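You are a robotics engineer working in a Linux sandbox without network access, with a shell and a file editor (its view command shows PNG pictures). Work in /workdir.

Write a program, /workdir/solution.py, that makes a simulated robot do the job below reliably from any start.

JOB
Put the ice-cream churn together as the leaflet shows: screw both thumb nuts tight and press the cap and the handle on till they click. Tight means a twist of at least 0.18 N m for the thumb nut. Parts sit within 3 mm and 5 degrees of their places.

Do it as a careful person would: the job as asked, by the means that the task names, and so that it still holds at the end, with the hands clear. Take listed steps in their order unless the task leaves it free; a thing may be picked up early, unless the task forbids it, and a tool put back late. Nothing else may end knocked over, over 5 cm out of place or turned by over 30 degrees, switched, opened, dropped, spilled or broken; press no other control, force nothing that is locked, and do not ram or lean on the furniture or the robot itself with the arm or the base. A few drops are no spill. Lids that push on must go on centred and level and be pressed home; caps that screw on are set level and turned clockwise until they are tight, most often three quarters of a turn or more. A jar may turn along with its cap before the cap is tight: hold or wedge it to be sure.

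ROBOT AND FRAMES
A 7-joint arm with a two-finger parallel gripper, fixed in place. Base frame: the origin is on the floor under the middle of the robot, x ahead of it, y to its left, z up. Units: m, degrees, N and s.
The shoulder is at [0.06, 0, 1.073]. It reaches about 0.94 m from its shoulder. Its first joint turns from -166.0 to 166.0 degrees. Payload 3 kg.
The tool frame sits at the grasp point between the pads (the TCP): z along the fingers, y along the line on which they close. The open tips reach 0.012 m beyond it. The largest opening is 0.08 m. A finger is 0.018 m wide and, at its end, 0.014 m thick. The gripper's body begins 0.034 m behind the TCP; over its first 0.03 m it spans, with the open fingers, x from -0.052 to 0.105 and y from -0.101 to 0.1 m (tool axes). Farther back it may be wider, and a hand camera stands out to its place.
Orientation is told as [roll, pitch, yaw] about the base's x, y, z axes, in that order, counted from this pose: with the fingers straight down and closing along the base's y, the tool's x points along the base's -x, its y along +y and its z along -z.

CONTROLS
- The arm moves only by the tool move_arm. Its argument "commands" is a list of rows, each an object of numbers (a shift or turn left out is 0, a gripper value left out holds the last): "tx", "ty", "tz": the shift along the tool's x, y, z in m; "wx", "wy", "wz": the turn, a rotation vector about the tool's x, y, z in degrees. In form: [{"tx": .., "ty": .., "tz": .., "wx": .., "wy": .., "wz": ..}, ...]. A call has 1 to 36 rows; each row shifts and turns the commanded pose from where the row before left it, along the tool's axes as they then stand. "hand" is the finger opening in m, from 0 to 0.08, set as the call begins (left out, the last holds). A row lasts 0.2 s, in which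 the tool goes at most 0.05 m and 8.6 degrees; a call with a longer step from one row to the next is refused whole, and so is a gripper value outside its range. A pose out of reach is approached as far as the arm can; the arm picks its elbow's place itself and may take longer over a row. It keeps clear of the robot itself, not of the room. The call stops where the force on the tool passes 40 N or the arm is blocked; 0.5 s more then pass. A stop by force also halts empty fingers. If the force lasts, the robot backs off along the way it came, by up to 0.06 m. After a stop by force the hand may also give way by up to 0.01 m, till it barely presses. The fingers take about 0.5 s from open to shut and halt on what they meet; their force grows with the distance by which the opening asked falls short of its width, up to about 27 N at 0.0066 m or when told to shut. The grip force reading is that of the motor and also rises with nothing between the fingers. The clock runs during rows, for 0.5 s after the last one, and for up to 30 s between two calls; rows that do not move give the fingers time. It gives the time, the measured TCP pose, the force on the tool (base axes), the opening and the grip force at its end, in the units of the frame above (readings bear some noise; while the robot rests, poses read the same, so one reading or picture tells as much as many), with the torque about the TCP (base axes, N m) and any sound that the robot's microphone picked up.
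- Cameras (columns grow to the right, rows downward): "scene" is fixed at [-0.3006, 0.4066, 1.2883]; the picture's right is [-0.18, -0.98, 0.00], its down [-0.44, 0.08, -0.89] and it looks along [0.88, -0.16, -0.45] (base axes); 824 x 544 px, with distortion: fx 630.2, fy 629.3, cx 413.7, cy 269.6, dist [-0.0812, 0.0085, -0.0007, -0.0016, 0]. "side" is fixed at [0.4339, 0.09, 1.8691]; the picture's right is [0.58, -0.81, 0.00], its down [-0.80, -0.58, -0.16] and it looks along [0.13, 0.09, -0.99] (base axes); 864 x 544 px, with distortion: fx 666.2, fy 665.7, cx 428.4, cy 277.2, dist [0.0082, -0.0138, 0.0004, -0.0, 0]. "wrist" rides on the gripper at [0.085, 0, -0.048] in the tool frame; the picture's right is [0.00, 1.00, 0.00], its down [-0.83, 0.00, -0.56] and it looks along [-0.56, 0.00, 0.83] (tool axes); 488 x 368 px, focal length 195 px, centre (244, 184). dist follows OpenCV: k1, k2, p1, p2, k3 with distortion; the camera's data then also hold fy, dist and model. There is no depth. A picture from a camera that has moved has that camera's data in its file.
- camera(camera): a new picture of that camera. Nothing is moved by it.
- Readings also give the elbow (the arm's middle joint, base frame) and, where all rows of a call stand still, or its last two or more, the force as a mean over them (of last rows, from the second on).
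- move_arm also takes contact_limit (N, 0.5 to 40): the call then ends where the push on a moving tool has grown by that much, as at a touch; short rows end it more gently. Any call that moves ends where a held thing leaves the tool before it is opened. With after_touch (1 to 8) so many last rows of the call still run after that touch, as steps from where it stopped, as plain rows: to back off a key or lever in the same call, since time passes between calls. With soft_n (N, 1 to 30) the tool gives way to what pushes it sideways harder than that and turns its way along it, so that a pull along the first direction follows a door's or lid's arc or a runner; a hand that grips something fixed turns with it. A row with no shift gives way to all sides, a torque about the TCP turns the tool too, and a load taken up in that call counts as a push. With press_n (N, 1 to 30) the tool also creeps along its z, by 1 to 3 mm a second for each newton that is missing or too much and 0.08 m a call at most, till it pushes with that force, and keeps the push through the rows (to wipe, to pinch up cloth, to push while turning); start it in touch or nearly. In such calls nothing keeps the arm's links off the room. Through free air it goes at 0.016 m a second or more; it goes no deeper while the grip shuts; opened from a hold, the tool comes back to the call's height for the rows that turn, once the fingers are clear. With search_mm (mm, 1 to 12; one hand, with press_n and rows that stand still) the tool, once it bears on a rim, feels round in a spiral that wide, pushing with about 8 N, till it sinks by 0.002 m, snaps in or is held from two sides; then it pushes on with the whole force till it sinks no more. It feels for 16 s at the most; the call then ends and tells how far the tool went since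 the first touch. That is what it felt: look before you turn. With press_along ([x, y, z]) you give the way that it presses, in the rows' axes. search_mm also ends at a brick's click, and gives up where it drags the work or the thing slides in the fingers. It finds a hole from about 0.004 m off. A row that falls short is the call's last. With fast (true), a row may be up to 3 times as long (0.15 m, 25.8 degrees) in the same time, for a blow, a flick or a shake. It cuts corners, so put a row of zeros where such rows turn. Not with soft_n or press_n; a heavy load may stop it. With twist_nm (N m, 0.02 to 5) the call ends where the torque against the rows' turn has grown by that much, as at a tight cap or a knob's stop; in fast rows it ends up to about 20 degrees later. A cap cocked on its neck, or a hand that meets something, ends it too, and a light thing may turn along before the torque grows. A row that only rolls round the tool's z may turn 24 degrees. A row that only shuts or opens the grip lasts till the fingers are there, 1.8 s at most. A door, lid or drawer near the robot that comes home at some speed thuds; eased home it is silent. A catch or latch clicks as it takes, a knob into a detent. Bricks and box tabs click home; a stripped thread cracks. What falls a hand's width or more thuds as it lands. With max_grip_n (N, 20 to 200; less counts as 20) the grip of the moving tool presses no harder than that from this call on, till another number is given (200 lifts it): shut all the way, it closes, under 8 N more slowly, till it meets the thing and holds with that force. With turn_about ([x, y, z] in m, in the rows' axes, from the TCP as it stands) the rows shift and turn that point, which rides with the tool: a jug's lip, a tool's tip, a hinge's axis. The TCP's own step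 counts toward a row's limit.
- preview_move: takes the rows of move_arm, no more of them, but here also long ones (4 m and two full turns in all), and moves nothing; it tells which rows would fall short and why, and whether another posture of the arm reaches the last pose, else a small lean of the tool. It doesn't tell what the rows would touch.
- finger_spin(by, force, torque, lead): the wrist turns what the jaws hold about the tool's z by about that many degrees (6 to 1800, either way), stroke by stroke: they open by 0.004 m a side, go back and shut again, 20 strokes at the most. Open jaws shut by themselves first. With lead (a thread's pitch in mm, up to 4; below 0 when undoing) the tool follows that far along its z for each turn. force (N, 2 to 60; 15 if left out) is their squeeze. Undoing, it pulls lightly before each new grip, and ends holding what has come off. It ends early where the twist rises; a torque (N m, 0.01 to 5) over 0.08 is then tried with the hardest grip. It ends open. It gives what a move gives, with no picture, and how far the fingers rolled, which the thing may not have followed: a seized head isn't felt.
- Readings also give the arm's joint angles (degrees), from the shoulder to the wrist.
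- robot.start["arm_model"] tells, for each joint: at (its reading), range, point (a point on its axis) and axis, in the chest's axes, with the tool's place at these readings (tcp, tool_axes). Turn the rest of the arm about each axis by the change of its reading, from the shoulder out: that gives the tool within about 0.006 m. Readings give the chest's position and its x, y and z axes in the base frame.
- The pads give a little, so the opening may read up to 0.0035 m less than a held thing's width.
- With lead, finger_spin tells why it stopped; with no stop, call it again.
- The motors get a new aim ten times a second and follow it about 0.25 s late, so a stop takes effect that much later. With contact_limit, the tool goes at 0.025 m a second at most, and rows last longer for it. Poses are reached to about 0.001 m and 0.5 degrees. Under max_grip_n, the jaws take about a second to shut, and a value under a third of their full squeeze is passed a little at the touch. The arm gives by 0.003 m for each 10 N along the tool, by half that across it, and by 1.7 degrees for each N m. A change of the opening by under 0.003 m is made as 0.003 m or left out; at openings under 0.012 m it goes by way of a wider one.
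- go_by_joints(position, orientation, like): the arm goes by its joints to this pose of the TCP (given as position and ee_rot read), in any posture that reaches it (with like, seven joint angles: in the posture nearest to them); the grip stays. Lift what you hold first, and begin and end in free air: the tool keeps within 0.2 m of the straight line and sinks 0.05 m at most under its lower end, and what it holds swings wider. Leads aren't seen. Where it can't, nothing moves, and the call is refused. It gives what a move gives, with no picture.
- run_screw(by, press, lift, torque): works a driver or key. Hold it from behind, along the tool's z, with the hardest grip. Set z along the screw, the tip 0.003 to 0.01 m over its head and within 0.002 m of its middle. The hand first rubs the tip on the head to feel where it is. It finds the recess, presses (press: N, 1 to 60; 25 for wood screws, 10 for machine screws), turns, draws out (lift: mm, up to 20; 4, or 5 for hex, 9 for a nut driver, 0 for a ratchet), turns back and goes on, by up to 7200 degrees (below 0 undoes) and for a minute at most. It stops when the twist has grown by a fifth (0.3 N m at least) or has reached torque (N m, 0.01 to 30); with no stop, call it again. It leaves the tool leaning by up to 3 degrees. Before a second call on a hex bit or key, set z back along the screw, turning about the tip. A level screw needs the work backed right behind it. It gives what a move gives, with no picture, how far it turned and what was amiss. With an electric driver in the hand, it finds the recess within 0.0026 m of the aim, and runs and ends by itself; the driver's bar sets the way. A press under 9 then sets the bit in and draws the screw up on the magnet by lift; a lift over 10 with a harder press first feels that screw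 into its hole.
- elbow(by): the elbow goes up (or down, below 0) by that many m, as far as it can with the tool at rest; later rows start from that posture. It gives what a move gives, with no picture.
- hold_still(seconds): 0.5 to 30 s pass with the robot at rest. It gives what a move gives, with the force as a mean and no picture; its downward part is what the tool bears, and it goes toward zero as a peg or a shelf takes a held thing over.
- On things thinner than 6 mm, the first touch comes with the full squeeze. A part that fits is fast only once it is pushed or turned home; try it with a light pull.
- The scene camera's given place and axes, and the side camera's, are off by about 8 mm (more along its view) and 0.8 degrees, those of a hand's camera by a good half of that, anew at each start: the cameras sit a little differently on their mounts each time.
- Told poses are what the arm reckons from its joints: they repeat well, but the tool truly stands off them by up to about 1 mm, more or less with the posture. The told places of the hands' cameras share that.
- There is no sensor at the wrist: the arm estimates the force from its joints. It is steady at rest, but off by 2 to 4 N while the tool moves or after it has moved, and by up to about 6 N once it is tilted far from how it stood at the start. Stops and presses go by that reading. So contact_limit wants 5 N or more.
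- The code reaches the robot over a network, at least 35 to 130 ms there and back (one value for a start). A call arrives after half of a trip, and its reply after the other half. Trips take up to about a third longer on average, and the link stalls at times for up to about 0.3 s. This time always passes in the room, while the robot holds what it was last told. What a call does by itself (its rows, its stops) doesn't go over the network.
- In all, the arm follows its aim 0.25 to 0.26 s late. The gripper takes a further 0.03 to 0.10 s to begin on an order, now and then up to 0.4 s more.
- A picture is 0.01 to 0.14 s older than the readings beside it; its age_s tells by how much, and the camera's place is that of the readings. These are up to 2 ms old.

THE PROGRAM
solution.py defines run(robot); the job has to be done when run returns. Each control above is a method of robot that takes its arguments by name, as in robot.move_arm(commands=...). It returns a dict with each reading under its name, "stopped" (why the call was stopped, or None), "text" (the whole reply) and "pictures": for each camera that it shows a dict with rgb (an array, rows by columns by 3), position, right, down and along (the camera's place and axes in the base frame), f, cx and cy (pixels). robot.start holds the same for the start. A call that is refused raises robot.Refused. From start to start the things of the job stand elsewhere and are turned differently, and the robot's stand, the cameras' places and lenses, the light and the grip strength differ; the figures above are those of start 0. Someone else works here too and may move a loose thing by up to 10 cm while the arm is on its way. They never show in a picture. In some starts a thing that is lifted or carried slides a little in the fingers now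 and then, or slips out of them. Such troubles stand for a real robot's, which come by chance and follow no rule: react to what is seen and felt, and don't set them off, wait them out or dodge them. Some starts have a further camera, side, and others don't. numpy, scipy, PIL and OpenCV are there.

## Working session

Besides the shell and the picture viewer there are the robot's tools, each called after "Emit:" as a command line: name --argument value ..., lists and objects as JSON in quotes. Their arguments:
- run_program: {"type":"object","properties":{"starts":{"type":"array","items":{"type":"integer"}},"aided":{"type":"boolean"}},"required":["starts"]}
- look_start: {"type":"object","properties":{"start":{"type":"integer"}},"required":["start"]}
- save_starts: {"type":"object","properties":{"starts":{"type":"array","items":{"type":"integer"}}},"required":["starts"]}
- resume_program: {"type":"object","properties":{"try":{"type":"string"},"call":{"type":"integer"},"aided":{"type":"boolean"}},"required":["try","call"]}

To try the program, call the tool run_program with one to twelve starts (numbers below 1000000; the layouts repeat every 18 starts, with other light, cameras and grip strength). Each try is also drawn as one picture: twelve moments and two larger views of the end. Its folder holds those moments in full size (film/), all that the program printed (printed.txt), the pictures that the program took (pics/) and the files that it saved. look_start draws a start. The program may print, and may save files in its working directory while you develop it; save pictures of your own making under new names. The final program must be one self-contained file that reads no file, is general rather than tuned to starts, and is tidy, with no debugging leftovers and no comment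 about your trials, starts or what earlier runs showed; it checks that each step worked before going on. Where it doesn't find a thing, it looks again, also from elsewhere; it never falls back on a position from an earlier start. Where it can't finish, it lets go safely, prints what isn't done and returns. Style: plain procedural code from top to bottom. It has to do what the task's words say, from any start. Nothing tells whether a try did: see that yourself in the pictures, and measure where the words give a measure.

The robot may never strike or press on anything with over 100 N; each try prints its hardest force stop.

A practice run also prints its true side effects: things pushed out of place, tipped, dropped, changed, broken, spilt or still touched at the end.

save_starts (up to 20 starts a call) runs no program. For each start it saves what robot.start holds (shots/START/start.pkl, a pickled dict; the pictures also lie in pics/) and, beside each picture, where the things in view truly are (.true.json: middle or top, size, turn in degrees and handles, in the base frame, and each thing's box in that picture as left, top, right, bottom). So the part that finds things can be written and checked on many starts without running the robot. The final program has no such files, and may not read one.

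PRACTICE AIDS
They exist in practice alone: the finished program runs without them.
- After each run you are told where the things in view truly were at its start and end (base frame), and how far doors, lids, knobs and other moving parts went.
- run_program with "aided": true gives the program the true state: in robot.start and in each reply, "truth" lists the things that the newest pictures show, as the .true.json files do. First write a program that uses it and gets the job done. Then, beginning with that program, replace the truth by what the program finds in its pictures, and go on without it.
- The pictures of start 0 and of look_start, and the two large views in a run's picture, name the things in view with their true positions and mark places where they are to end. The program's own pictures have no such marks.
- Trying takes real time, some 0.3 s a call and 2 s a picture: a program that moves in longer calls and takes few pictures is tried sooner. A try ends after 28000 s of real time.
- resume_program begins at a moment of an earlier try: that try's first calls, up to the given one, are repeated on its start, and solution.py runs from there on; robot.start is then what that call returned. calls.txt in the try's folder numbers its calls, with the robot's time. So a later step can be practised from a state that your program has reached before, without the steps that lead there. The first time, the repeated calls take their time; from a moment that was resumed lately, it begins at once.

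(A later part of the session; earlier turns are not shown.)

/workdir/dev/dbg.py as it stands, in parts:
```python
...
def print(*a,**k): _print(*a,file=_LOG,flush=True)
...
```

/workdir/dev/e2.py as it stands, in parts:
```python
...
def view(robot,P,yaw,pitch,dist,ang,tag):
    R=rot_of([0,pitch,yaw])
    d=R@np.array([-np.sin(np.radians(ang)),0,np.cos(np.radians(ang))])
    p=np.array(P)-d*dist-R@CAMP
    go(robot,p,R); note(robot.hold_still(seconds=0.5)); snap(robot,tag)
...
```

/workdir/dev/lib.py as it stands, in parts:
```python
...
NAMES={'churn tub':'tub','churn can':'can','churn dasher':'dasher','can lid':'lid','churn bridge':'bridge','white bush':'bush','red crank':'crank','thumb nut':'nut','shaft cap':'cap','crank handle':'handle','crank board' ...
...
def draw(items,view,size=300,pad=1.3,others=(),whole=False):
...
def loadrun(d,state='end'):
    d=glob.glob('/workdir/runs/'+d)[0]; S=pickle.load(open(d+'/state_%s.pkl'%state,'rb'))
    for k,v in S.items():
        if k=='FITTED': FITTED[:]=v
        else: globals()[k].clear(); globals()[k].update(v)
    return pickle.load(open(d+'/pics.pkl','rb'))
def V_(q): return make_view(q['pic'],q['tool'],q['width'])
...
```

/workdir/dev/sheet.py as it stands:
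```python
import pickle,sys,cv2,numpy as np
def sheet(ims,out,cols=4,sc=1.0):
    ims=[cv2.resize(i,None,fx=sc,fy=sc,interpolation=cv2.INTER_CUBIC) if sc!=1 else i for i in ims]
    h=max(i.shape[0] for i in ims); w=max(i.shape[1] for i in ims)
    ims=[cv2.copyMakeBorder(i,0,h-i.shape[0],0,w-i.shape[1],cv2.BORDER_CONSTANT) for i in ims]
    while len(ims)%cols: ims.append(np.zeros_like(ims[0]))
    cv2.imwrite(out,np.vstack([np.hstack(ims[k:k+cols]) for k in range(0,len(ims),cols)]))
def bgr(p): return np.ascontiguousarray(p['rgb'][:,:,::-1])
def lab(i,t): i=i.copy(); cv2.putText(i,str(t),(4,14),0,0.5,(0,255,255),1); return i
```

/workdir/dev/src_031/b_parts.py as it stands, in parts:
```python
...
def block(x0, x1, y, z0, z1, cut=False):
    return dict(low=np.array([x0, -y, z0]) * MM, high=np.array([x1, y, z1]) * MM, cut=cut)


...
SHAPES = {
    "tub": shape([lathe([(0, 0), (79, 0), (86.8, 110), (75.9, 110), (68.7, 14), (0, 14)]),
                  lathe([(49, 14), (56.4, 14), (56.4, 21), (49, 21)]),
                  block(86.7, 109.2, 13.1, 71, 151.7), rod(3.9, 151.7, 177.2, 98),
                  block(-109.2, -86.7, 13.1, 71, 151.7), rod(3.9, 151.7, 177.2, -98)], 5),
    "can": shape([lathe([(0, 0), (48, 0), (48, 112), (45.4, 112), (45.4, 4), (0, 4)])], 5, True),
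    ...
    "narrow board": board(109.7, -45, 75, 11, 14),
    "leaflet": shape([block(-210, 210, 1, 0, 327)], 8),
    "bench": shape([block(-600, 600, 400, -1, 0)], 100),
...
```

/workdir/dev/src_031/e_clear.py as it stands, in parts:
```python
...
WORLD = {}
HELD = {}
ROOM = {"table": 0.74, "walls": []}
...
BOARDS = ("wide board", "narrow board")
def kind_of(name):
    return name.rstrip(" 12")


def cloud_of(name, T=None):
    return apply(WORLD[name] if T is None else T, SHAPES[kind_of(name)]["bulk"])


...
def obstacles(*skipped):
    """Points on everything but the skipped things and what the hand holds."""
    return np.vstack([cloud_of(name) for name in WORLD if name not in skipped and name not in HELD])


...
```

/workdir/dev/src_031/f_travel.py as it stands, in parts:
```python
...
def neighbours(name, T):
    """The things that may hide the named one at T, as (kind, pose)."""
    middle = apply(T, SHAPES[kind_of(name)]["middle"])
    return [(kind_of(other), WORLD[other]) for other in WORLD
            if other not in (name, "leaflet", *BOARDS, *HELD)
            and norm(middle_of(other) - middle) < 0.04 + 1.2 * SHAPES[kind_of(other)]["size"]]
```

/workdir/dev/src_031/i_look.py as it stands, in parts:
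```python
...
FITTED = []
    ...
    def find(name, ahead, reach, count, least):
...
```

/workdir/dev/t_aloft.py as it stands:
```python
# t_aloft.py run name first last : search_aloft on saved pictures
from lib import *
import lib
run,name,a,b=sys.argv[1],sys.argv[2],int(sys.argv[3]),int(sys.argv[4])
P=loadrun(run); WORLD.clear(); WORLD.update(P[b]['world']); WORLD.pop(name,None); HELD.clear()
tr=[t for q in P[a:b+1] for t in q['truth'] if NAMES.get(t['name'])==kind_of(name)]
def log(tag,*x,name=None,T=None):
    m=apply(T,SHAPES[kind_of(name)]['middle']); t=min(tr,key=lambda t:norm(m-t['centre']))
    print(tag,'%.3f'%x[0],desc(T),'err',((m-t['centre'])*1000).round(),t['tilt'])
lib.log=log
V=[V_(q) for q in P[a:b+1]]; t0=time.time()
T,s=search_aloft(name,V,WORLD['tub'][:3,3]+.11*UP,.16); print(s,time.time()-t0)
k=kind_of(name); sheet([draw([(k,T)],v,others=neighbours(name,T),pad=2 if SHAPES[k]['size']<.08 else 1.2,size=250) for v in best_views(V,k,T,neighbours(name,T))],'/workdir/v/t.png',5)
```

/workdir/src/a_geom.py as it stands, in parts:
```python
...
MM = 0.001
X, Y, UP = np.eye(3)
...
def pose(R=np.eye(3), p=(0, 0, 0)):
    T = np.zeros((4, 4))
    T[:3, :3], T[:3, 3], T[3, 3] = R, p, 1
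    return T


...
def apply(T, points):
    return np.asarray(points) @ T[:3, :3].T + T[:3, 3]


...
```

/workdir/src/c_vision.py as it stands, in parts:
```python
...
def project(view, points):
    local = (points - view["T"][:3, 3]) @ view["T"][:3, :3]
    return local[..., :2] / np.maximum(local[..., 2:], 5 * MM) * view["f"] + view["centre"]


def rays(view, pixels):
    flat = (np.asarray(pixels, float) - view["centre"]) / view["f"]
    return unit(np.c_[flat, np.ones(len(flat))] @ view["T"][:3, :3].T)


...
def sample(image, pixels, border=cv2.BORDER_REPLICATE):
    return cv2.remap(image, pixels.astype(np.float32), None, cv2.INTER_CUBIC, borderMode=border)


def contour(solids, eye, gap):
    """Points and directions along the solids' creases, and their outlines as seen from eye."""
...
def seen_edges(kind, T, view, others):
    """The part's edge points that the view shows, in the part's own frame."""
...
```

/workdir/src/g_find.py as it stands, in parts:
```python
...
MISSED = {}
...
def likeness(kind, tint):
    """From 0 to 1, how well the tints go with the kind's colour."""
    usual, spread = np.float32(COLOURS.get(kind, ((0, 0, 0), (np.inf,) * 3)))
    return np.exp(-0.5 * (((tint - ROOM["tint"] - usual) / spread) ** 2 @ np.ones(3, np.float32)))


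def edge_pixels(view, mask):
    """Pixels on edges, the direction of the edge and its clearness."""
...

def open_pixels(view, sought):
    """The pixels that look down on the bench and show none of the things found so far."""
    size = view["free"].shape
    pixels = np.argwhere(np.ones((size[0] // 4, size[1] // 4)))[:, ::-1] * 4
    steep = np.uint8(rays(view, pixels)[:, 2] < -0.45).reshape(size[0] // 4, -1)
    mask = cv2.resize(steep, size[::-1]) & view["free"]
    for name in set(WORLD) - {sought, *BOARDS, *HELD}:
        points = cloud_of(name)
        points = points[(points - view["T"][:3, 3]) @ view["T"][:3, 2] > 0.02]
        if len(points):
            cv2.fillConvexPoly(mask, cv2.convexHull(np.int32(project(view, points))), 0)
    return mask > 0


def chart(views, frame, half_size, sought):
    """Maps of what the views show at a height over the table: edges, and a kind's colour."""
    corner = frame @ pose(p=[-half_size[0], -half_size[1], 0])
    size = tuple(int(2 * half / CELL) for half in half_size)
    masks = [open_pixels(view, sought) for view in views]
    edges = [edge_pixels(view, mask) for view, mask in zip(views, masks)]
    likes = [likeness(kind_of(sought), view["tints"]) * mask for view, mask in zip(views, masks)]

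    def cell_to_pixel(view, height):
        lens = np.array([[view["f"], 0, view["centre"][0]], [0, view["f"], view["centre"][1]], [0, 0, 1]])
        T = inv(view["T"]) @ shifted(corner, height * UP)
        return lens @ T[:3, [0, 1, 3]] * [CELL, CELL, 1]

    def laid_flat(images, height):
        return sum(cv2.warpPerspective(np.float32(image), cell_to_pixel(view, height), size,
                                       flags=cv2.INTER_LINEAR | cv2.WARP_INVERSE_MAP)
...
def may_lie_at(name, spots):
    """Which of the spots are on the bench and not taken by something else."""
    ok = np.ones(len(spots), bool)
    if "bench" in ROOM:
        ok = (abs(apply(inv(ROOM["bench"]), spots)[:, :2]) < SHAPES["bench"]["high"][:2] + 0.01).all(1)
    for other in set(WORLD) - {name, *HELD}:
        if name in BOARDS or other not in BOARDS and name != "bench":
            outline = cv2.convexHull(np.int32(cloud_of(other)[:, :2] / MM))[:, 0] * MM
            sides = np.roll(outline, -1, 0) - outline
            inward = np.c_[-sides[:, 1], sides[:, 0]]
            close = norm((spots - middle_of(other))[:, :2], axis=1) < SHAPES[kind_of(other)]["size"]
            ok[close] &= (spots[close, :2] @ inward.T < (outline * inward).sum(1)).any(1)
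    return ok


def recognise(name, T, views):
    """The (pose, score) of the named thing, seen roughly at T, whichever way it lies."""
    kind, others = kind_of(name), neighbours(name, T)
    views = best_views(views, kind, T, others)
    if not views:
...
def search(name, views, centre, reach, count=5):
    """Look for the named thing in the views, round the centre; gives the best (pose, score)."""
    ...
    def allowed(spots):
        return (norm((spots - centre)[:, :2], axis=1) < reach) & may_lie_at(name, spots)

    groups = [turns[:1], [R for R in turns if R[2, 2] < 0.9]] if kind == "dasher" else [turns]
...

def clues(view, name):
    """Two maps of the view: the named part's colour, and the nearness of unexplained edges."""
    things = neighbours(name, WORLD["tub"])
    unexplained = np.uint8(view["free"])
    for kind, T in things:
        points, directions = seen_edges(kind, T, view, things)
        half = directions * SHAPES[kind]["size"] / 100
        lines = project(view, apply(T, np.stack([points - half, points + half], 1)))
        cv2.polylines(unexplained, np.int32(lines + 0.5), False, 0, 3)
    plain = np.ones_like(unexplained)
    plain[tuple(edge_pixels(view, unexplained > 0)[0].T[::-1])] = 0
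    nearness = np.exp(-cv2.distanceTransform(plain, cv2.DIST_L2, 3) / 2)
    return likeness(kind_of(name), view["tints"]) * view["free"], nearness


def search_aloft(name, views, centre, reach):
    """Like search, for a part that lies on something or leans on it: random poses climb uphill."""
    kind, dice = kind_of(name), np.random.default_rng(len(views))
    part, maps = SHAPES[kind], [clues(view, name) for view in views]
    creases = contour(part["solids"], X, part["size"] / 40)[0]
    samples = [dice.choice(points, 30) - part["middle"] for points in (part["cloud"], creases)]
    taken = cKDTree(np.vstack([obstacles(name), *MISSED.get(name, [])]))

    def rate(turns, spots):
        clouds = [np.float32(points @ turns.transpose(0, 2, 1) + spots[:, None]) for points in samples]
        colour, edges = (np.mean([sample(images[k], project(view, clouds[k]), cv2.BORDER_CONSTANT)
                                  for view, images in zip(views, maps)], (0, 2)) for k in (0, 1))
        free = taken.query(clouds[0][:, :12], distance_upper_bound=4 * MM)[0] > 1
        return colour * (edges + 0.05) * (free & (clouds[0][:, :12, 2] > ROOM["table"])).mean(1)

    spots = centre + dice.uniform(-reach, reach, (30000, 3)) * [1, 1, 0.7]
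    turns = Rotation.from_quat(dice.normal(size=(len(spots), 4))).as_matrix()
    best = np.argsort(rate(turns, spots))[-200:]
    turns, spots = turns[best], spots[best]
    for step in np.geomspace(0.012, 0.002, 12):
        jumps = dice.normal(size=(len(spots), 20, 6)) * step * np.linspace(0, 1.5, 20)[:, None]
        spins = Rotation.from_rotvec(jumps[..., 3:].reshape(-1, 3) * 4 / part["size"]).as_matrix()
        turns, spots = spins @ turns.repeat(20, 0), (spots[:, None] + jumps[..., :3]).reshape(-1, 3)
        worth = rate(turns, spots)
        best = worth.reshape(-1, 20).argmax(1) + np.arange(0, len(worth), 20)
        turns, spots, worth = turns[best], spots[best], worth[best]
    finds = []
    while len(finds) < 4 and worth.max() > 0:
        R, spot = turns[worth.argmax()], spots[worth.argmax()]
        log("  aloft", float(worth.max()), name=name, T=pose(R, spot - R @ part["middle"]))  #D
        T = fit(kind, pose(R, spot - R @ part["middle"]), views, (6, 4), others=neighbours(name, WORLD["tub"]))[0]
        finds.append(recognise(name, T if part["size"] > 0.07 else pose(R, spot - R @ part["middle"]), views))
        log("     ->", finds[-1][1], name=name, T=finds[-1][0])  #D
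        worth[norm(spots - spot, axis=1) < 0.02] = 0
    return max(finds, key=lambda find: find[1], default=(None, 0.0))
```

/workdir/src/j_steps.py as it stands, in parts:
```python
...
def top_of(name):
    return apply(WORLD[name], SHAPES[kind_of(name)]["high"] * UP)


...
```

View /workdir/v/t.png

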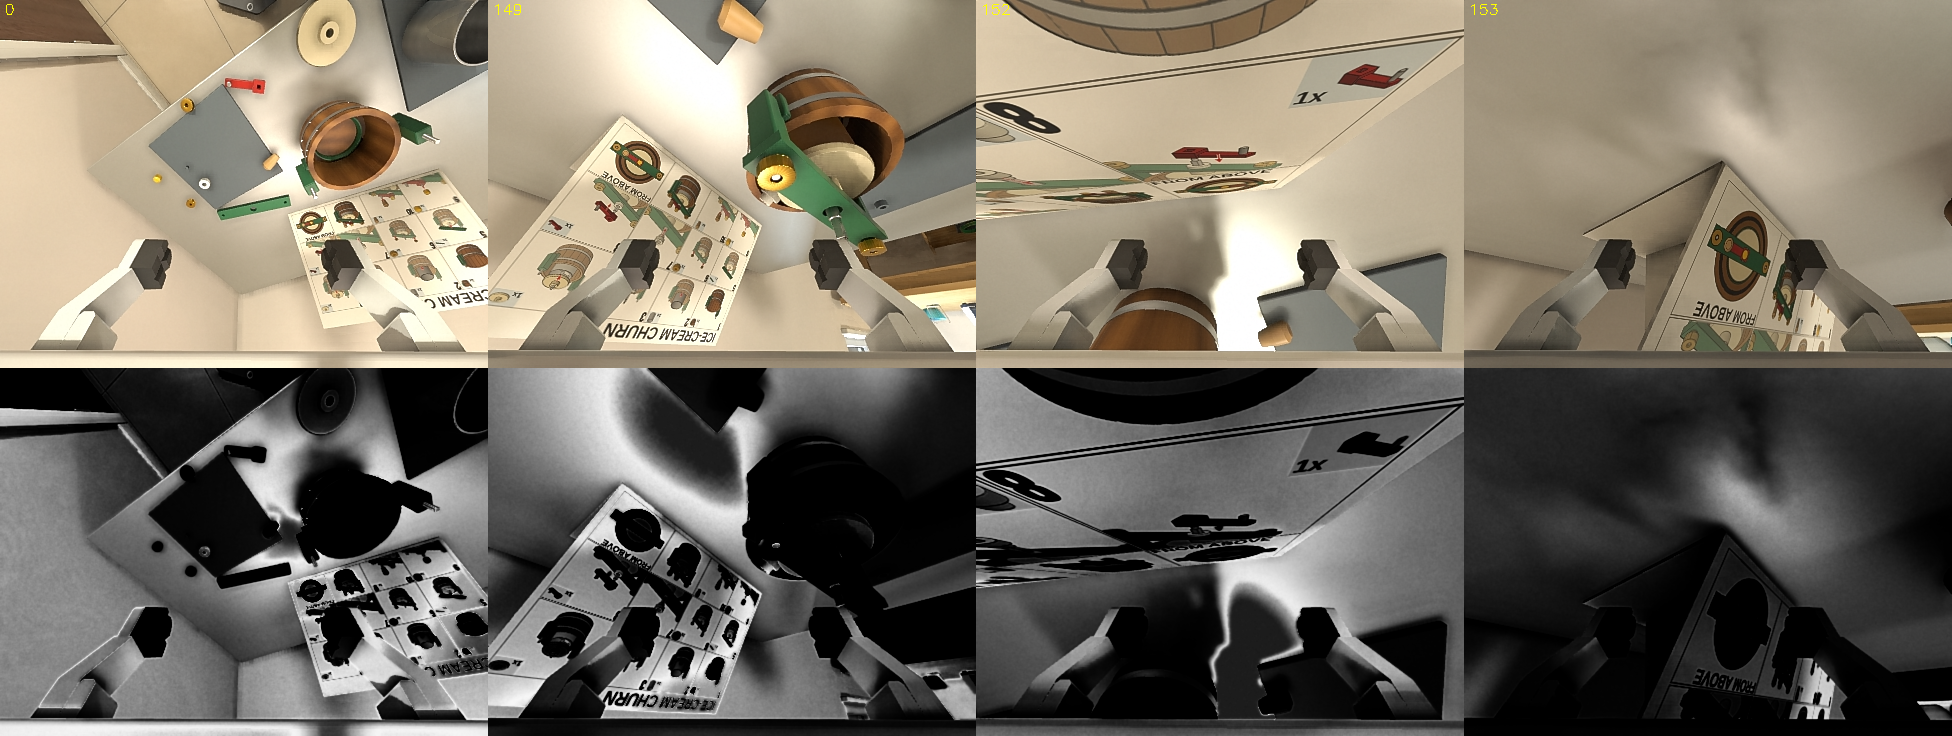

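```bash
cd /workdir/dev; grep -h 'survey leaflet' ../runs/03[01]*/log.txt | cut -c1-130; grep -n 'find again' ../runs/031_start65/log.txt | sed -n 5,6p | cut -c1-140; cat > t_leaf.py <<'E'
from lib import *
P=loadrun(sys.argv[1],'survey')
sheet([draw([('leaflet',WORLD['leaflet'])],V_(P[i]),whole=1.3) for i in (1,3,5)],'/workdir/v/t.png',3)
E
python3 t_leaf.py 031_start65
```

```text
[65 c26 p15] survey leaflet 0.42 [755.4 404.5 740.8] t36.0 h47 y-42.9 | err [ 8.8 -3.1  0.1] true t0 y-43.0
[65 c27 p15] survey leaflet 0.40 [799.9 434.3 740.5] t36.0 h54 y-35.6 | err [ 6.9 -2.5 -0.2] true t0 y-36.0
[71 c32 p16] survey leaflet 0.31 [703.1 485.  740. ] t36.0 h50 y-39.7 | err [ 5.6 -2.1 -0.8] true t0 y-41.0
[64 c27 p15] survey leaflet 0.27 [733.2 574.8 739.6] t36.0 h49 y-40.7 | err [ 6.8 -0.3 -1.1] true t0 y-41.0
[65 c24 p15] survey leaflet 0.49 [729.3 504.8 740.7] t36.0 h48 y-42.4 | err [4.1 2.7 0. ] true t0 y-42.0
[62 c25 p15] survey leaflet 0.36 [643.5 475.6 740.2] t36.0 h47 y-43.4 | err [ 9.5 -1.6 -0.5] true t0 y-43.0
[64 c25 p15] survey leaflet 0.45 [693.1 481.1 740.1] t36.0 h52 y-37.7 | err [ 9.8 -0.8 -0.6] true t0 y-37.0
[61 c25 p15] survey leaflet 0.49 [630.3 475.9 741.2] t36.0 h36 y-53.6 | err [-0.4  9.9  0.5] true t0 y-54.0
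[64 c25 p15] survey leaflet 0.33 [662.1 460.7 740. ] t36.0 h38 y-51.9 | err [ 6.7 -1.9 -0.7] true t0 y-52.0
[62 c24 p15] survey leaflet 0.37 [707.2 442.5 740.6] t36.0 h65 y-25.0 | err [ 7.7 -1.4 -0.2] true t0 y-25.0
158:[1562 c375 p163] find again bush 0.25 [764.5 321.8 763.9] t120.1 h-142 y-28.1 | err [219.4 -36.8 -96.4] true t125 y-84.0
163:[1646 c401 p177] find again bush 0.31 [779.1 308.  752.3] t75.1 h145 y89.2 | err [ 232.8  -39.1 -100. ] true t125 y-84.0
```

View /workdir/v/t.png

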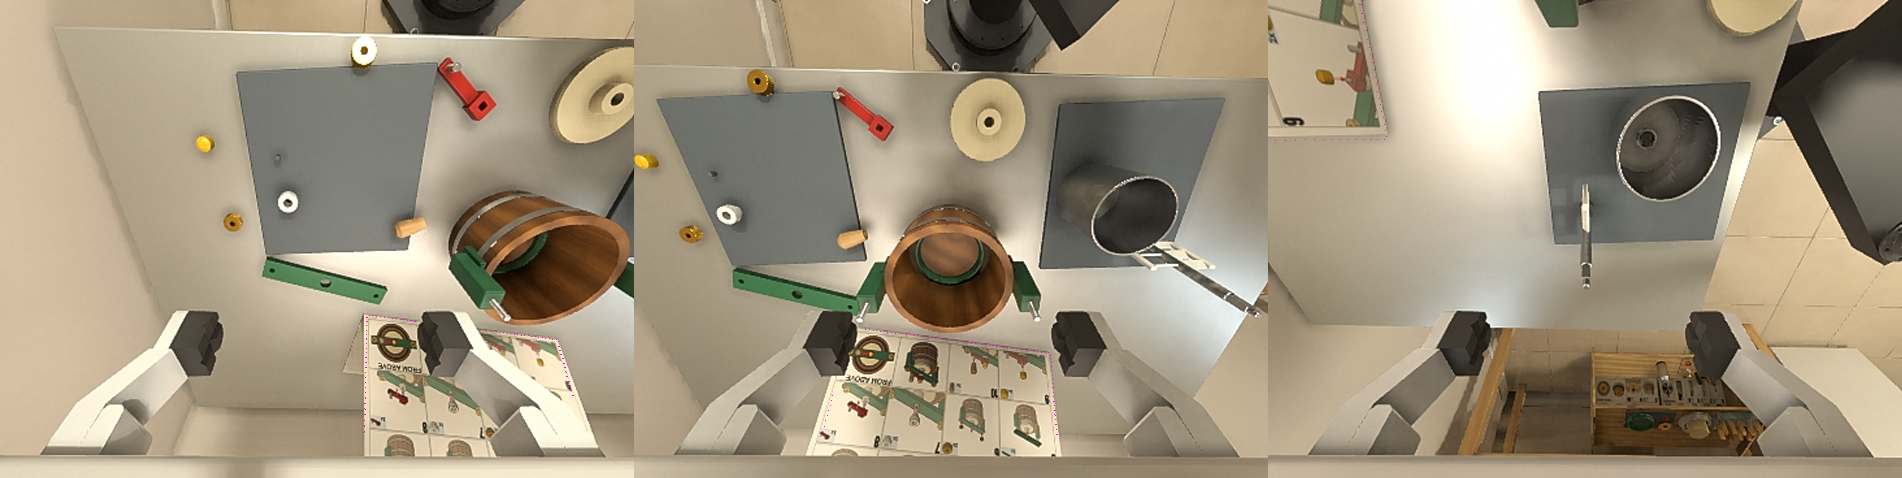

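```bash
cd /workdir; python3 - <<'E'
p='src/b_parts.py'; s=open(p).read()
s=s.replace("block(-210, 210, 1, 0, 327)","block(-219, 219, 1, 0, 327)")
open(p,'w').write(s)

p='src/g_find.py'; s=open(p).read()
s=s.replace('''            cv2.fillConvexPoly(mask, cv2.convexHull(np.int32(project(view, points))), 0)
''','''            outline = cv2.convexHull(np.int32(project(view, points)))
            cv2.fillConvexPoly(mask, outline, 0)
            cv2.polylines(mask, [outline], True, 0, 7 if name == "leaflet" else 1)
''')
s=s.replace('''            ok[close] &= (spots[close, :2] @ inward.T < (outline * inward).sum(1)).any(1)
    return ok
''','''            ok[close] &= (spots[close, :2] @ inward.T < (outline * inward).sum(1)).any(1)
    return ok


def unvisited(name, spots):
    """Which of the spots lie away from those where the part was sought closely in vain."""
    return cdist(spots, [(0, 0, 0), *MISSED.get(name, [])]).min(1) > 0.025
''')
s=s.replace('''        return (norm((spots - centre)[:, :2], axis=1) < reach) & may_lie_at(name, spots)
''','''        close = norm((spots - centre)[:, :2], axis=1) < reach
        return close & may_lie_at(name, spots) & unvisited(name, spots + 0.015 * UP)
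''')
s=s.replace("taken = cKDTree(np.vstack([obstacles(name), *MISSED.get(name, [])]))","taken = cKDTree(obstacles(name))")
s=s.replace('''    finds = []
    while len(finds) < 4''','''    finds, worth = [], worth * unvisited(name, spots)
    while len(finds) < 4''')
s=s.replace('''    return likeness(kind_of(name), view["tints"]) * view["free"], nearness
''','''    colour = likeness(kind_of(name), view["tints"]) * view["free"]
    spread = SHAPES[kind_of(name)]["size"] * view["f"] / norm(view["T"][:3, 3] - top_of("tub"))
    return colour * (1 - cv2.blur(colour, (int(2 * spread) + 1,) * 2)), nearness
''')
open(p,'w').write(s)
E
cd dev; python3 t_aloft.py 031_start65 bush 156 163
```

```text
  aloft 0.194 [704.32 324.32 802.99] tilt 147.2 hd -143.4 yaw -37.4 err [162. -32. -61.] 125
     -> 0.223 [696.03 315.16 800.9 ] tilt 40.8 hd 37.2 yaw 49.9 err [163. -34. -46.] 125
  aloft 0.124 [547.6  402.65 872.29] tilt 86.3 hd -78.9 yaw 4.0 err [12. 39. 18.] 125
     -> 0.151 [579.66 381.28 862.37] tilt 86.4 hd 133.0 yaw -147.8 err [35. 36.  8.] 125
  aloft 0.122 [568.8  388.19 854.26] tilt 86.9 hd 129.2 yaw 15.7 err [24. 43. -0.] 125
     -> 0.146 [561.44 410.46 860.26] tilt 42.7 hd -126.4 yaw 138.9 err [19. 52. 13.] 125
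  aloft 0.114 [648.33 321.19 824.21] tilt 83.0 hd 27.9 yaw -47.1 err [120. -27. -30.] 125
     -> 0.233 [685.77 335.16 811.34] tilt 125.8 hd -136.0 yaw 2.4 err [142. -24. -50.] 125
0.23253150966470437 12.80137825012207
```

View /workdir/v/t.png

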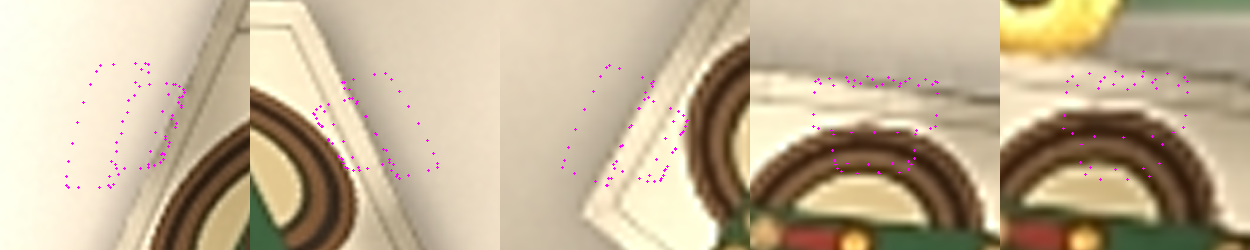

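```bash
cd /workdir/dev; cat > t_tr.py <<'E'
# crops round the true place of a kind: t_tr.py run kind first last
from lib import *
P=loadrun(sys.argv[1]); k=sys.argv[2]; a,b=map(int,sys.argv[3:5]); ims=[];i2=[]
t=[t for q in P[a:b+1] for t in q['truth'] if NAMES.get(t['name'])==k][-1]; print(t)
r=int(sys.argv[5]) if len(sys.argv)>5 else 45
for i in range(a,b+1):
    v=V_(P[i]); c=project(v,np.array(t['centre'])); s=120/r; A=np.array([[s,0,120-s*c[0]],[0,s,120-s*c[1]]])
    ims.append(lab(cv2.warpAffine(bgr(v),A,(240,240),flags=cv2.INTER_CUBIC),i)); i2.append(cv2.warpAffine(cv2.cvtColor(np.uint8(likeness(k,v['tints'])*255),cv2.COLOR_GRAY2BGR),A,(240,240)))
sheet(ims+i2,'/workdir/v/t.png',len(ims))
E
python3 t_tr.py 031_start65 bush 156 163
```

```text
{'name': 'white bush', 'centre': [0.538, 0.353, 0.855], 'size': [0.028, 0.028, 0.021], 'yaw': -84.0, 'tilt': 125, 'foot_top_z': [0.832, 0.877]}
```

View /workdir/v/t.png

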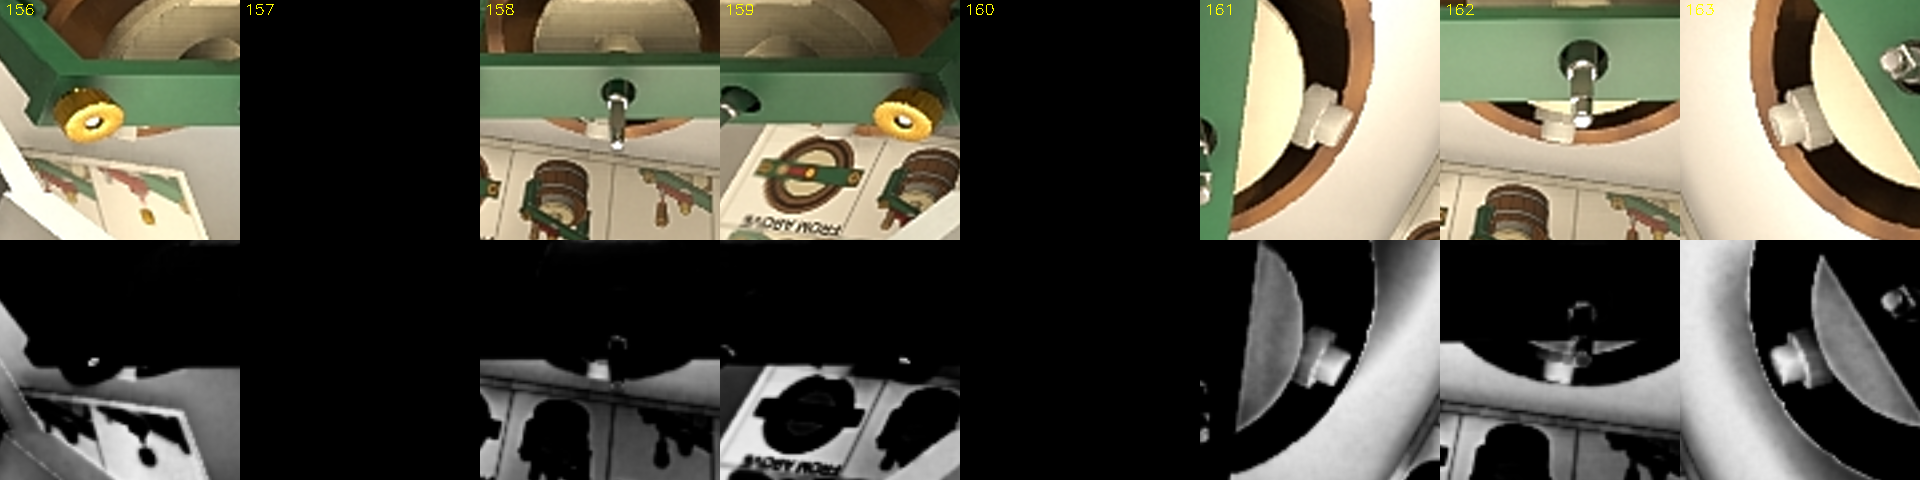

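```bash
cd /workdir; python3 - <<'E'
p='src/g_find.py'; s=open(p).read()
a=s.index('def open_pixels'); b=s.index('def chart')
s=s[:a]+'''def covered(view, names):
    """The pixels within the outlines of the named things."""
    mask = np.zeros(view["free"].shape, np.uint8)
    for name in names:
        points = cloud_of(name)
        points = points[(points - view["T"][:3, 3]) @ view["T"][:3, 2] > 0.02]
        if len(points):
            outline = cv2.convexHull(np.int32(project(view, points)))
            cv2.fillConvexPoly(mask, outline, 1)
            cv2.polylines(mask, [outline], True, 1, 7 if name == "leaflet" else 1)
    return mask > 0


def open_pixels(view, sought):
    """The pixels that look down on the bench and show none of the things found so far."""
    size = view["free"].shape
    pixels = np.argwhere(np.ones((size[0] // 4, size[1] // 4)))[:, ::-1] * 4
    steep = np.uint8(rays(view, pixels)[:, 2] < -0.45).reshape(size[0] // 4, -1)
    taken = covered(view, set(WORLD) - {sought, *BOARDS, *HELD})
    return (cv2.resize(steep, size[::-1]) > 0) & view["free"] & ~taken


'''+s[b:]
s=s.replace('''    unexplained = np.uint8(view["free"])
''','''    mask = view["free"] & (covered(view, ["tub"]) | ~covered(view, ["leaflet"]))
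    unexplained = np.uint8(mask)
''')
s=s.replace('''view["tints"]) * view["free"]
    spread''','''view["tints"]) * mask
    spread''')
open(p,'w').write(s)
E
cd dev; python3 t_aloft.py 031_start65 bush 161 163;  python3 t_aloft.py 031_start65 bush 156 163
```

```text
  aloft 0.224 [539.1  461.55 775.37] tilt 119.0 hd 36.3 yaw -53.9 err [  9. 114. -85.] 125
     -> 0.064 [546.98 460.48 721.81] tilt 52.2 hd 73.6 yaw -22.8 err [  11.  115. -127.] 125
  aloft 0.221 [520.23 447.87 822.56] tilt 94.1 hd -57.6 yaw 27.7 err [-12.  86. -33.] 125
     -> 0.035 [528.57 440.17 812.12] tilt 42.9 hd -84.7 yaw -112.5 err [ -9.  80. -35.] 125
  aloft 0.218 [541.62 464.23 778.59] tilt 40.2 hd -150.3 yaw 163.5 err [ -2. 108. -68.] 125
     -> 0.053 [542.89 459.19 769.81] tilt 38.2 hd -119.7 yaw -96.0 err [  2. 101. -77.] 125
  aloft 0.214 [532.58 440.08 801.96] tilt 67.9 hd 86.3 yaw 63.7 err [ -5.  97. -49.] 125
     -> 0.077 [530.66 391.44 857.4 ] tilt 127.5 hd 26.6 yaw -129.2 err [ 0. 42. -4.] 125
0.0769650129197993 8.524620771408081
  aloft 0.106 [573.51 209.91 771.44] tilt 108.2 hd 145.3 yaw -126.3 err [  27. -137.  -87.] 125
     -> 0.192 [571.78 219.6  757.61] tilt 92.2 hd -36.2 yaw -126.0 err [  42. -140.  -98.] 125
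  aloft 0.105 [367.37 388.89 779.88] tilt 132.6 hd 7.7 yaw 102.3 err [-163.   37.  -82.] 125
     -> 0.158 [378.15 393.31 747.88] tilt 68.2 hd 138.6 yaw -165.6 err [-167.   47. -103.] 125
  aloft 0.102 [374.75 390.85 787.41] tilt 67.0 hd -70.3 yaw 156.8 err [-160.   29.  -63.] 125
     -> 0.141 [392.23 378.14 801.1 ] tilt 68.5 hd 137.4 yaw 114.7 err [-153.   32.  -50.] 125
  aloft 0.101 [369.71 404.99 750.63] tilt 71.1 hd -90.6 yaw 158.0 err [-168.   42. -101.] 125
     -> 0.112 [370.67 419.01 742.82] tilt 67.1 hd -42.4 yaw -34.7 err [-160.   59. -108.] 125
0.19170515797067098 11.13399600982666
```

View /workdir/v/t.png

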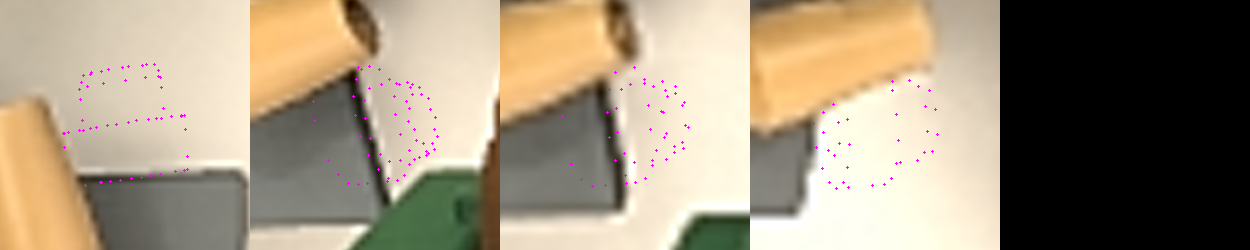

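```bash
cd /workdir; python3 - <<'E'
p='src/g_find.py'; s=open(p).read()
a=s.index('def clues')
s=s[:a]+'''def clues(view, name):
    """Two maps of the view: the named part's colour, and the nearness of unexplained edges."""
    things = neighbours(name, WORLD["tub"])
    mask = view["free"] & (covered(view, ["tub"]) | ~covered(view, ["leaflet"]))
    unexplained = np.uint8(mask)
    for kind, T in things + [(board, WORLD[board]) for board in BOARDS]:
        points, directions = seen_edges(kind, T, view, things)
        half = directions * SHAPES[kind]["size"] / 100
        lines = project(view, apply(T, np.stack([points - half, points + half], 1)))
        cv2.polylines(unexplained, np.int32(lines + 0.5), False, 0, 2)
    plain = np.ones_like(unexplained)
    plain[tuple(edge_pixels(view, unexplained > 0)[0].T[::-1])] = 0
    nearness = np.exp(-cv2.distanceTransform(plain, cv2.DIST_L2, 3) / 2)
    colour = np.sqrt(likeness(kind_of(name), view["tints"])) * mask
    spread = SHAPES[kind_of(name)]["size"] * view["f"] / norm(view["T"][:3, 3] - top_of("tub"))
    return colour * (1 - cv2.blur(colour, (int(2 * spread) + 1,) * 2)), nearness


def search_on_churn(name, views):
    """Look for a part that lies on the churn or leans on it; random poses climb uphill."""
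    kind, dice = kind_of(name), np.random.default_rng(len(MISSED.get(name, [])))
    part, maps = SHAPES[kind], [clues(view, name) for view in views]
    creases = contour(part["solids"], X, part["size"] / 40)[0]
    samples = [dice.choice(points, 30) - part["middle"] for points in (part["cloud"], creases)]
    churn = np.vstack([cloud_of(other) for other in ("tub", *FITTED)])
    tree, touch = cKDTree(churn), 0.004 + part["size"] / 12

    def rate(turns, spots):
        clouds = [np.float32(p @ turns.transpose(0, 2, 1) + spots[:, None]) for p in samples]
        colour, edges = (np.mean([sample(images[k], project(view, clouds[k]), cv2.BORDER_CONSTANT)
                                  for view, images in zip(views, maps)], (0, 2)) for k in (0, 1))
        gaps = tree.query(clouds[0], distance_upper_bound=touch)[0]
        free = (gaps > 3 * MM) & (clouds[0][..., 2] > ROOM["table"])
        return colour * edges * free.mean(1) ** 2 * (gaps.min(1) < touch)

    turns = Rotation.from_quat(dice.normal(size=(30000, 4))).as_matrix()
    spots = dice.choice(churn, len(turns)) - np.einsum("nij,nj->ni", turns, dice.choice(samples[0], len(turns)))
    best = np.argsort(rate(turns, spots))[-200:]
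    turns, spots = turns[best], spots[best]
    for step in np.geomspace(0.01, 0.002, 12):
        jumps = dice.normal(size=(len(spots), 20, 6)) * step * np.linspace(0, 1.5, 20)[:, None]
        spins = Rotation.from_rotvec(jumps[..., 3:].reshape(-1, 3) * 4 / part["size"]).as_matrix()
        turns, spots = spins @ turns.repeat(20, 0), (spots[:, None] + jumps[..., :3]).reshape(-1, 3)
        worth = rate(turns, spots)
        best = worth.reshape(-1, 20).argmax(1) + np.arange(0, len(worth), 20)
        turns, spots, worth = turns[best], spots[best], worth[best]
    finds, worth = [], worth * unvisited(name, spots)
    while len(finds) < 6 and worth.max() > 0:
        R, spot = turns[worth.argmax()], spots[worth.argmax()]
        log("  aloft", float(worth.max()), name=name, T=pose(R, spot - R @ part["middle"]))  #D
        finds.append(recognise(name, pose(R, spot - R @ part["middle"]), views))
        log("     ->", finds[-1][1], name=name, T=finds[-1][0])  #D
        worth[norm(spots - spot, axis=1) < 0.015] = 0
    return max(finds, key=lambda find: find[1], default=(None, 0.0))
'''
open(p,'w').write(s)
E
cd dev; sed -i 's/T,s=search_aloft.*; print/T,s=search_on_churn(name,V); print/' t_aloft.py; python3 t_aloft.py 031_start65 bush 161 163;  python3 t_aloft.py 031_start65 bush 156 163
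```

```text
  aloft 0.242 [533.5  348.33 862.29] tilt 55.2 hd 34.1 yaw -37.0 err [ 3.  0. 13.] 125
     -> 0.298 [547.8  357.9  842.13] tilt 51.3 hd -152.1 yaw 146.0 err [ 3.  1. -6.] 125
  aloft 0.233 [541.81 352.31 852.23] tilt 68.2 hd 43.5 yaw 119.0 err [11.  6.  1.] 125
     -> 0.386 [550.22 352.11 820.93] tilt 66.8 hd 29.7 yaw -46.5 err [ 21.   4. -30.] 125
  aloft 0.223 [526.28 345.26 874.21] tilt 33.0 hd 57.2 yaw -82.6 err [-9. -3. 28.] 125
     -> 0.286 [523.73 343.55 855.24] tilt 95.1 hd 33.8 yaw -60.2 err [-6. -4. -1.] 125
  aloft 0.204 [559.64 363.99 826.4 ] tilt 39.9 hd 52.5 yaw -68.3 err [ 26.  16. -21.] 125
     -> 0.460 [548.27 355.48 819.35] tilt 70.5 hd 33.4 yaw 102.6 err [ 19.   8. -32.] 125
  aloft 0.197 [544.13 356.62 849.74] tilt 65.7 hd -153.9 yaw -178.2 err [-2. -1. -1.] 125
     -> 0.388 [545.73 358.33 861.32] tilt 124.6 hd -145.4 yaw 46.6 err [1. 0. 0.] 125
  aloft 0.188 [524.49 347.16 888.96] tilt 92.0 hd -142.0 yaw 127.1 err [-22. -12.  34.] 125
     -> 0.389 [545.67 358.23 861.51] tilt 124.6 hd -145.7 yaw 10.9 err [1. 0. 1.] 125
0.4595910637098965 14.888244867324829
  aloft 0.104 [383.13 391.26 805.75] tilt 101.7 hd -93.3 yaw 21.6 err [-155.   28.  -51.] 125
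     -> 0.148 [398.02 379.89 804.52] tilt 63.9 hd 137.6 yaw 123.6 err [-147.   33.  -46.] 125
  aloft 0.086 [392.43 369.45 820.09] tilt 144.8 hd -156.6 yaw 31.6 err [-151.   14.  -43.] 125
     -> 0.235 [417.57 380.88 806.79] tilt 22.6 hd -157.3 yaw 86.2 err [-124.   26.  -39.] 125
  aloft 0.072 [542.35 348.45 858.92] tilt 48.2 hd 138.7 yaw 6.4 err [-2.  1. 11.] 125
     -> 0.305 [547.44 357.77 843.32] tilt 51.9 hd -152.5 yaw -119.9 err [ 2.  1. -5.] 125
  aloft 0.071 [534.59 206.81 821.82] tilt 106.4 hd 95.1 yaw -4.0 err [  -4. -136.  -36.] 125
     -> 0.141 [547.53 227.67 810.02] tilt 52.2 hd -155.9 yaw 141.6 err [   2. -129.  -39.] 125
  aloft 0.070 [546.02 199.49 800.53] tilt 98.6 hd 59.2 yaw -21.8 err [  13. -145.  -56.] 125
     -> 0.130 [559.69 219.48 806.99] tilt 108.9 hd 160.8 yaw 25.8 err [  12. -130.  -51.] 125
  aloft 0.067 [394.78 399.19 787.45] tilt 50.9 hd -83.4 yaw 99.9 err [-142.   38.  -61.] 125
     -> 0.210 [412.55 379.09 824.25] tilt 119.7 hd 133.5 yaw -22.9 err [-132.   33.  -36.] 125
0.30507065821390916 19.085329055786133
```

View /workdir/v/t.png

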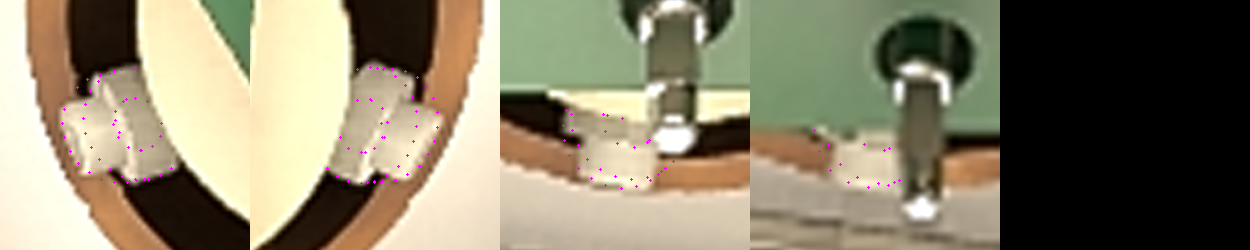

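```bash
cd /workdir; python3 - <<'E'
import glob,re,collections,numpy as np
D=collections.defaultdict(lambda:([],[]))
for d in sorted(glob.glob('runs/0[23]*')):
    if int(d[5:8])<25: continue
    try: L=open(d+'/log.txt').read().split('\n')
    except: continue
    for l in L:
        m=re.search(r'\] (measured|find again|searched|survey) (\w+)( \d)? (\d\.\d+) \[(.*?)\].*err \[(.*?)\]',l)
        if m and m.group(2) not in('leaflet','wide','narrow'):
            e=np.linalg.norm([float(x) for x in m.group(6).split()]); D[m.group(1)=='measured',m.group(2)][int(e>7)].append(float(m.group(4)))
for k in sorted(D): print(k,'true lowest',sorted(D[k][0])[:5],'n',len(D[k][0]),'| false highest',sorted(D[k][1])[-5:])
E
```

```text
(False, 'bridge') true lowest [0.11, 0.16, 0.16, 0.17, 0.17] n 30 | false highest [0.17, 0.17, 0.17, 0.18, 0.19]
(False, 'bush') true lowest [0.45, 0.47, 0.48, 0.49, 0.51] n 24 | false highest [0.32, 0.32, 0.33, 0.33, 0.39]
(False, 'can') true lowest [0.27, 0.33, 0.34, 0.36, 0.37] n 25 | false highest []
(False, 'cap') true lowest [0.31, 0.33, 0.34, 0.35, 0.36] n 22 | false highest []
(False, 'crank') true lowest [0.35, 0.35, 0.35, 0.35, 0.36] n 23 | false highest [0.07]
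(False, 'dasher') true lowest [0.39, 0.46, 0.5, 0.53, 0.6] n 5 | false highest [0.12, 0.12, 0.12, 0.12, 0.13]
(False, 'handle') true lowest [0.34, 0.36, 0.36, 0.36, 0.37] n 22 | false highest []
(False, 'lid') true lowest [0.29, 0.4, 0.4, 0.41, 0.42] n 28 | false highest []
(False, 'nut') true lowest [0.27, 0.29, 0.29, 0.31, 0.33] n 46 | false highest []
(True, 'bridge') true lowest [0.41, 0.42, 0.42, 0.46, 0.46] n 43 | false highest [0.11, 0.14, 0.18]
(True, 'bush') true lowest [0.51, 0.51, 0.54, 0.55, 0.55] n 27 | false highest [0.22, 0.22, 0.22, 0.22, 0.23]
(True, 'can') true lowest [0.28, 0.33, 0.35, 0.38, 0.4] n 92 | false highest [0.2]
(True, 'cap') true lowest [0.38, 0.42, 0.43, 0.44, 0.47] n 13 | false highest []
(True, 'crank') true lowest [0.32, 0.38, 0.41, 0.41, 0.41] n 33 | false highest [0.19]
(True, 'dasher') true lowest [0.3, 0.32, 0.32, 0.34, 0.34] n 69 | false highest [0.12]
(True, 'handle') true lowest [0.37, 0.37, 0.37, 0.43, 0.44] n 13 | false highest []
(True, 'lid') true lowest [0.29, 0.38, 0.4, 0.4, 0.41] n 52 | false highest []
(True, 'nut') true lowest [0.32, 0.35, 0.36, 0.37, 0.43] n 73 | false highest [0.33, 0.34, 0.34, 0.34, 0.35]
```

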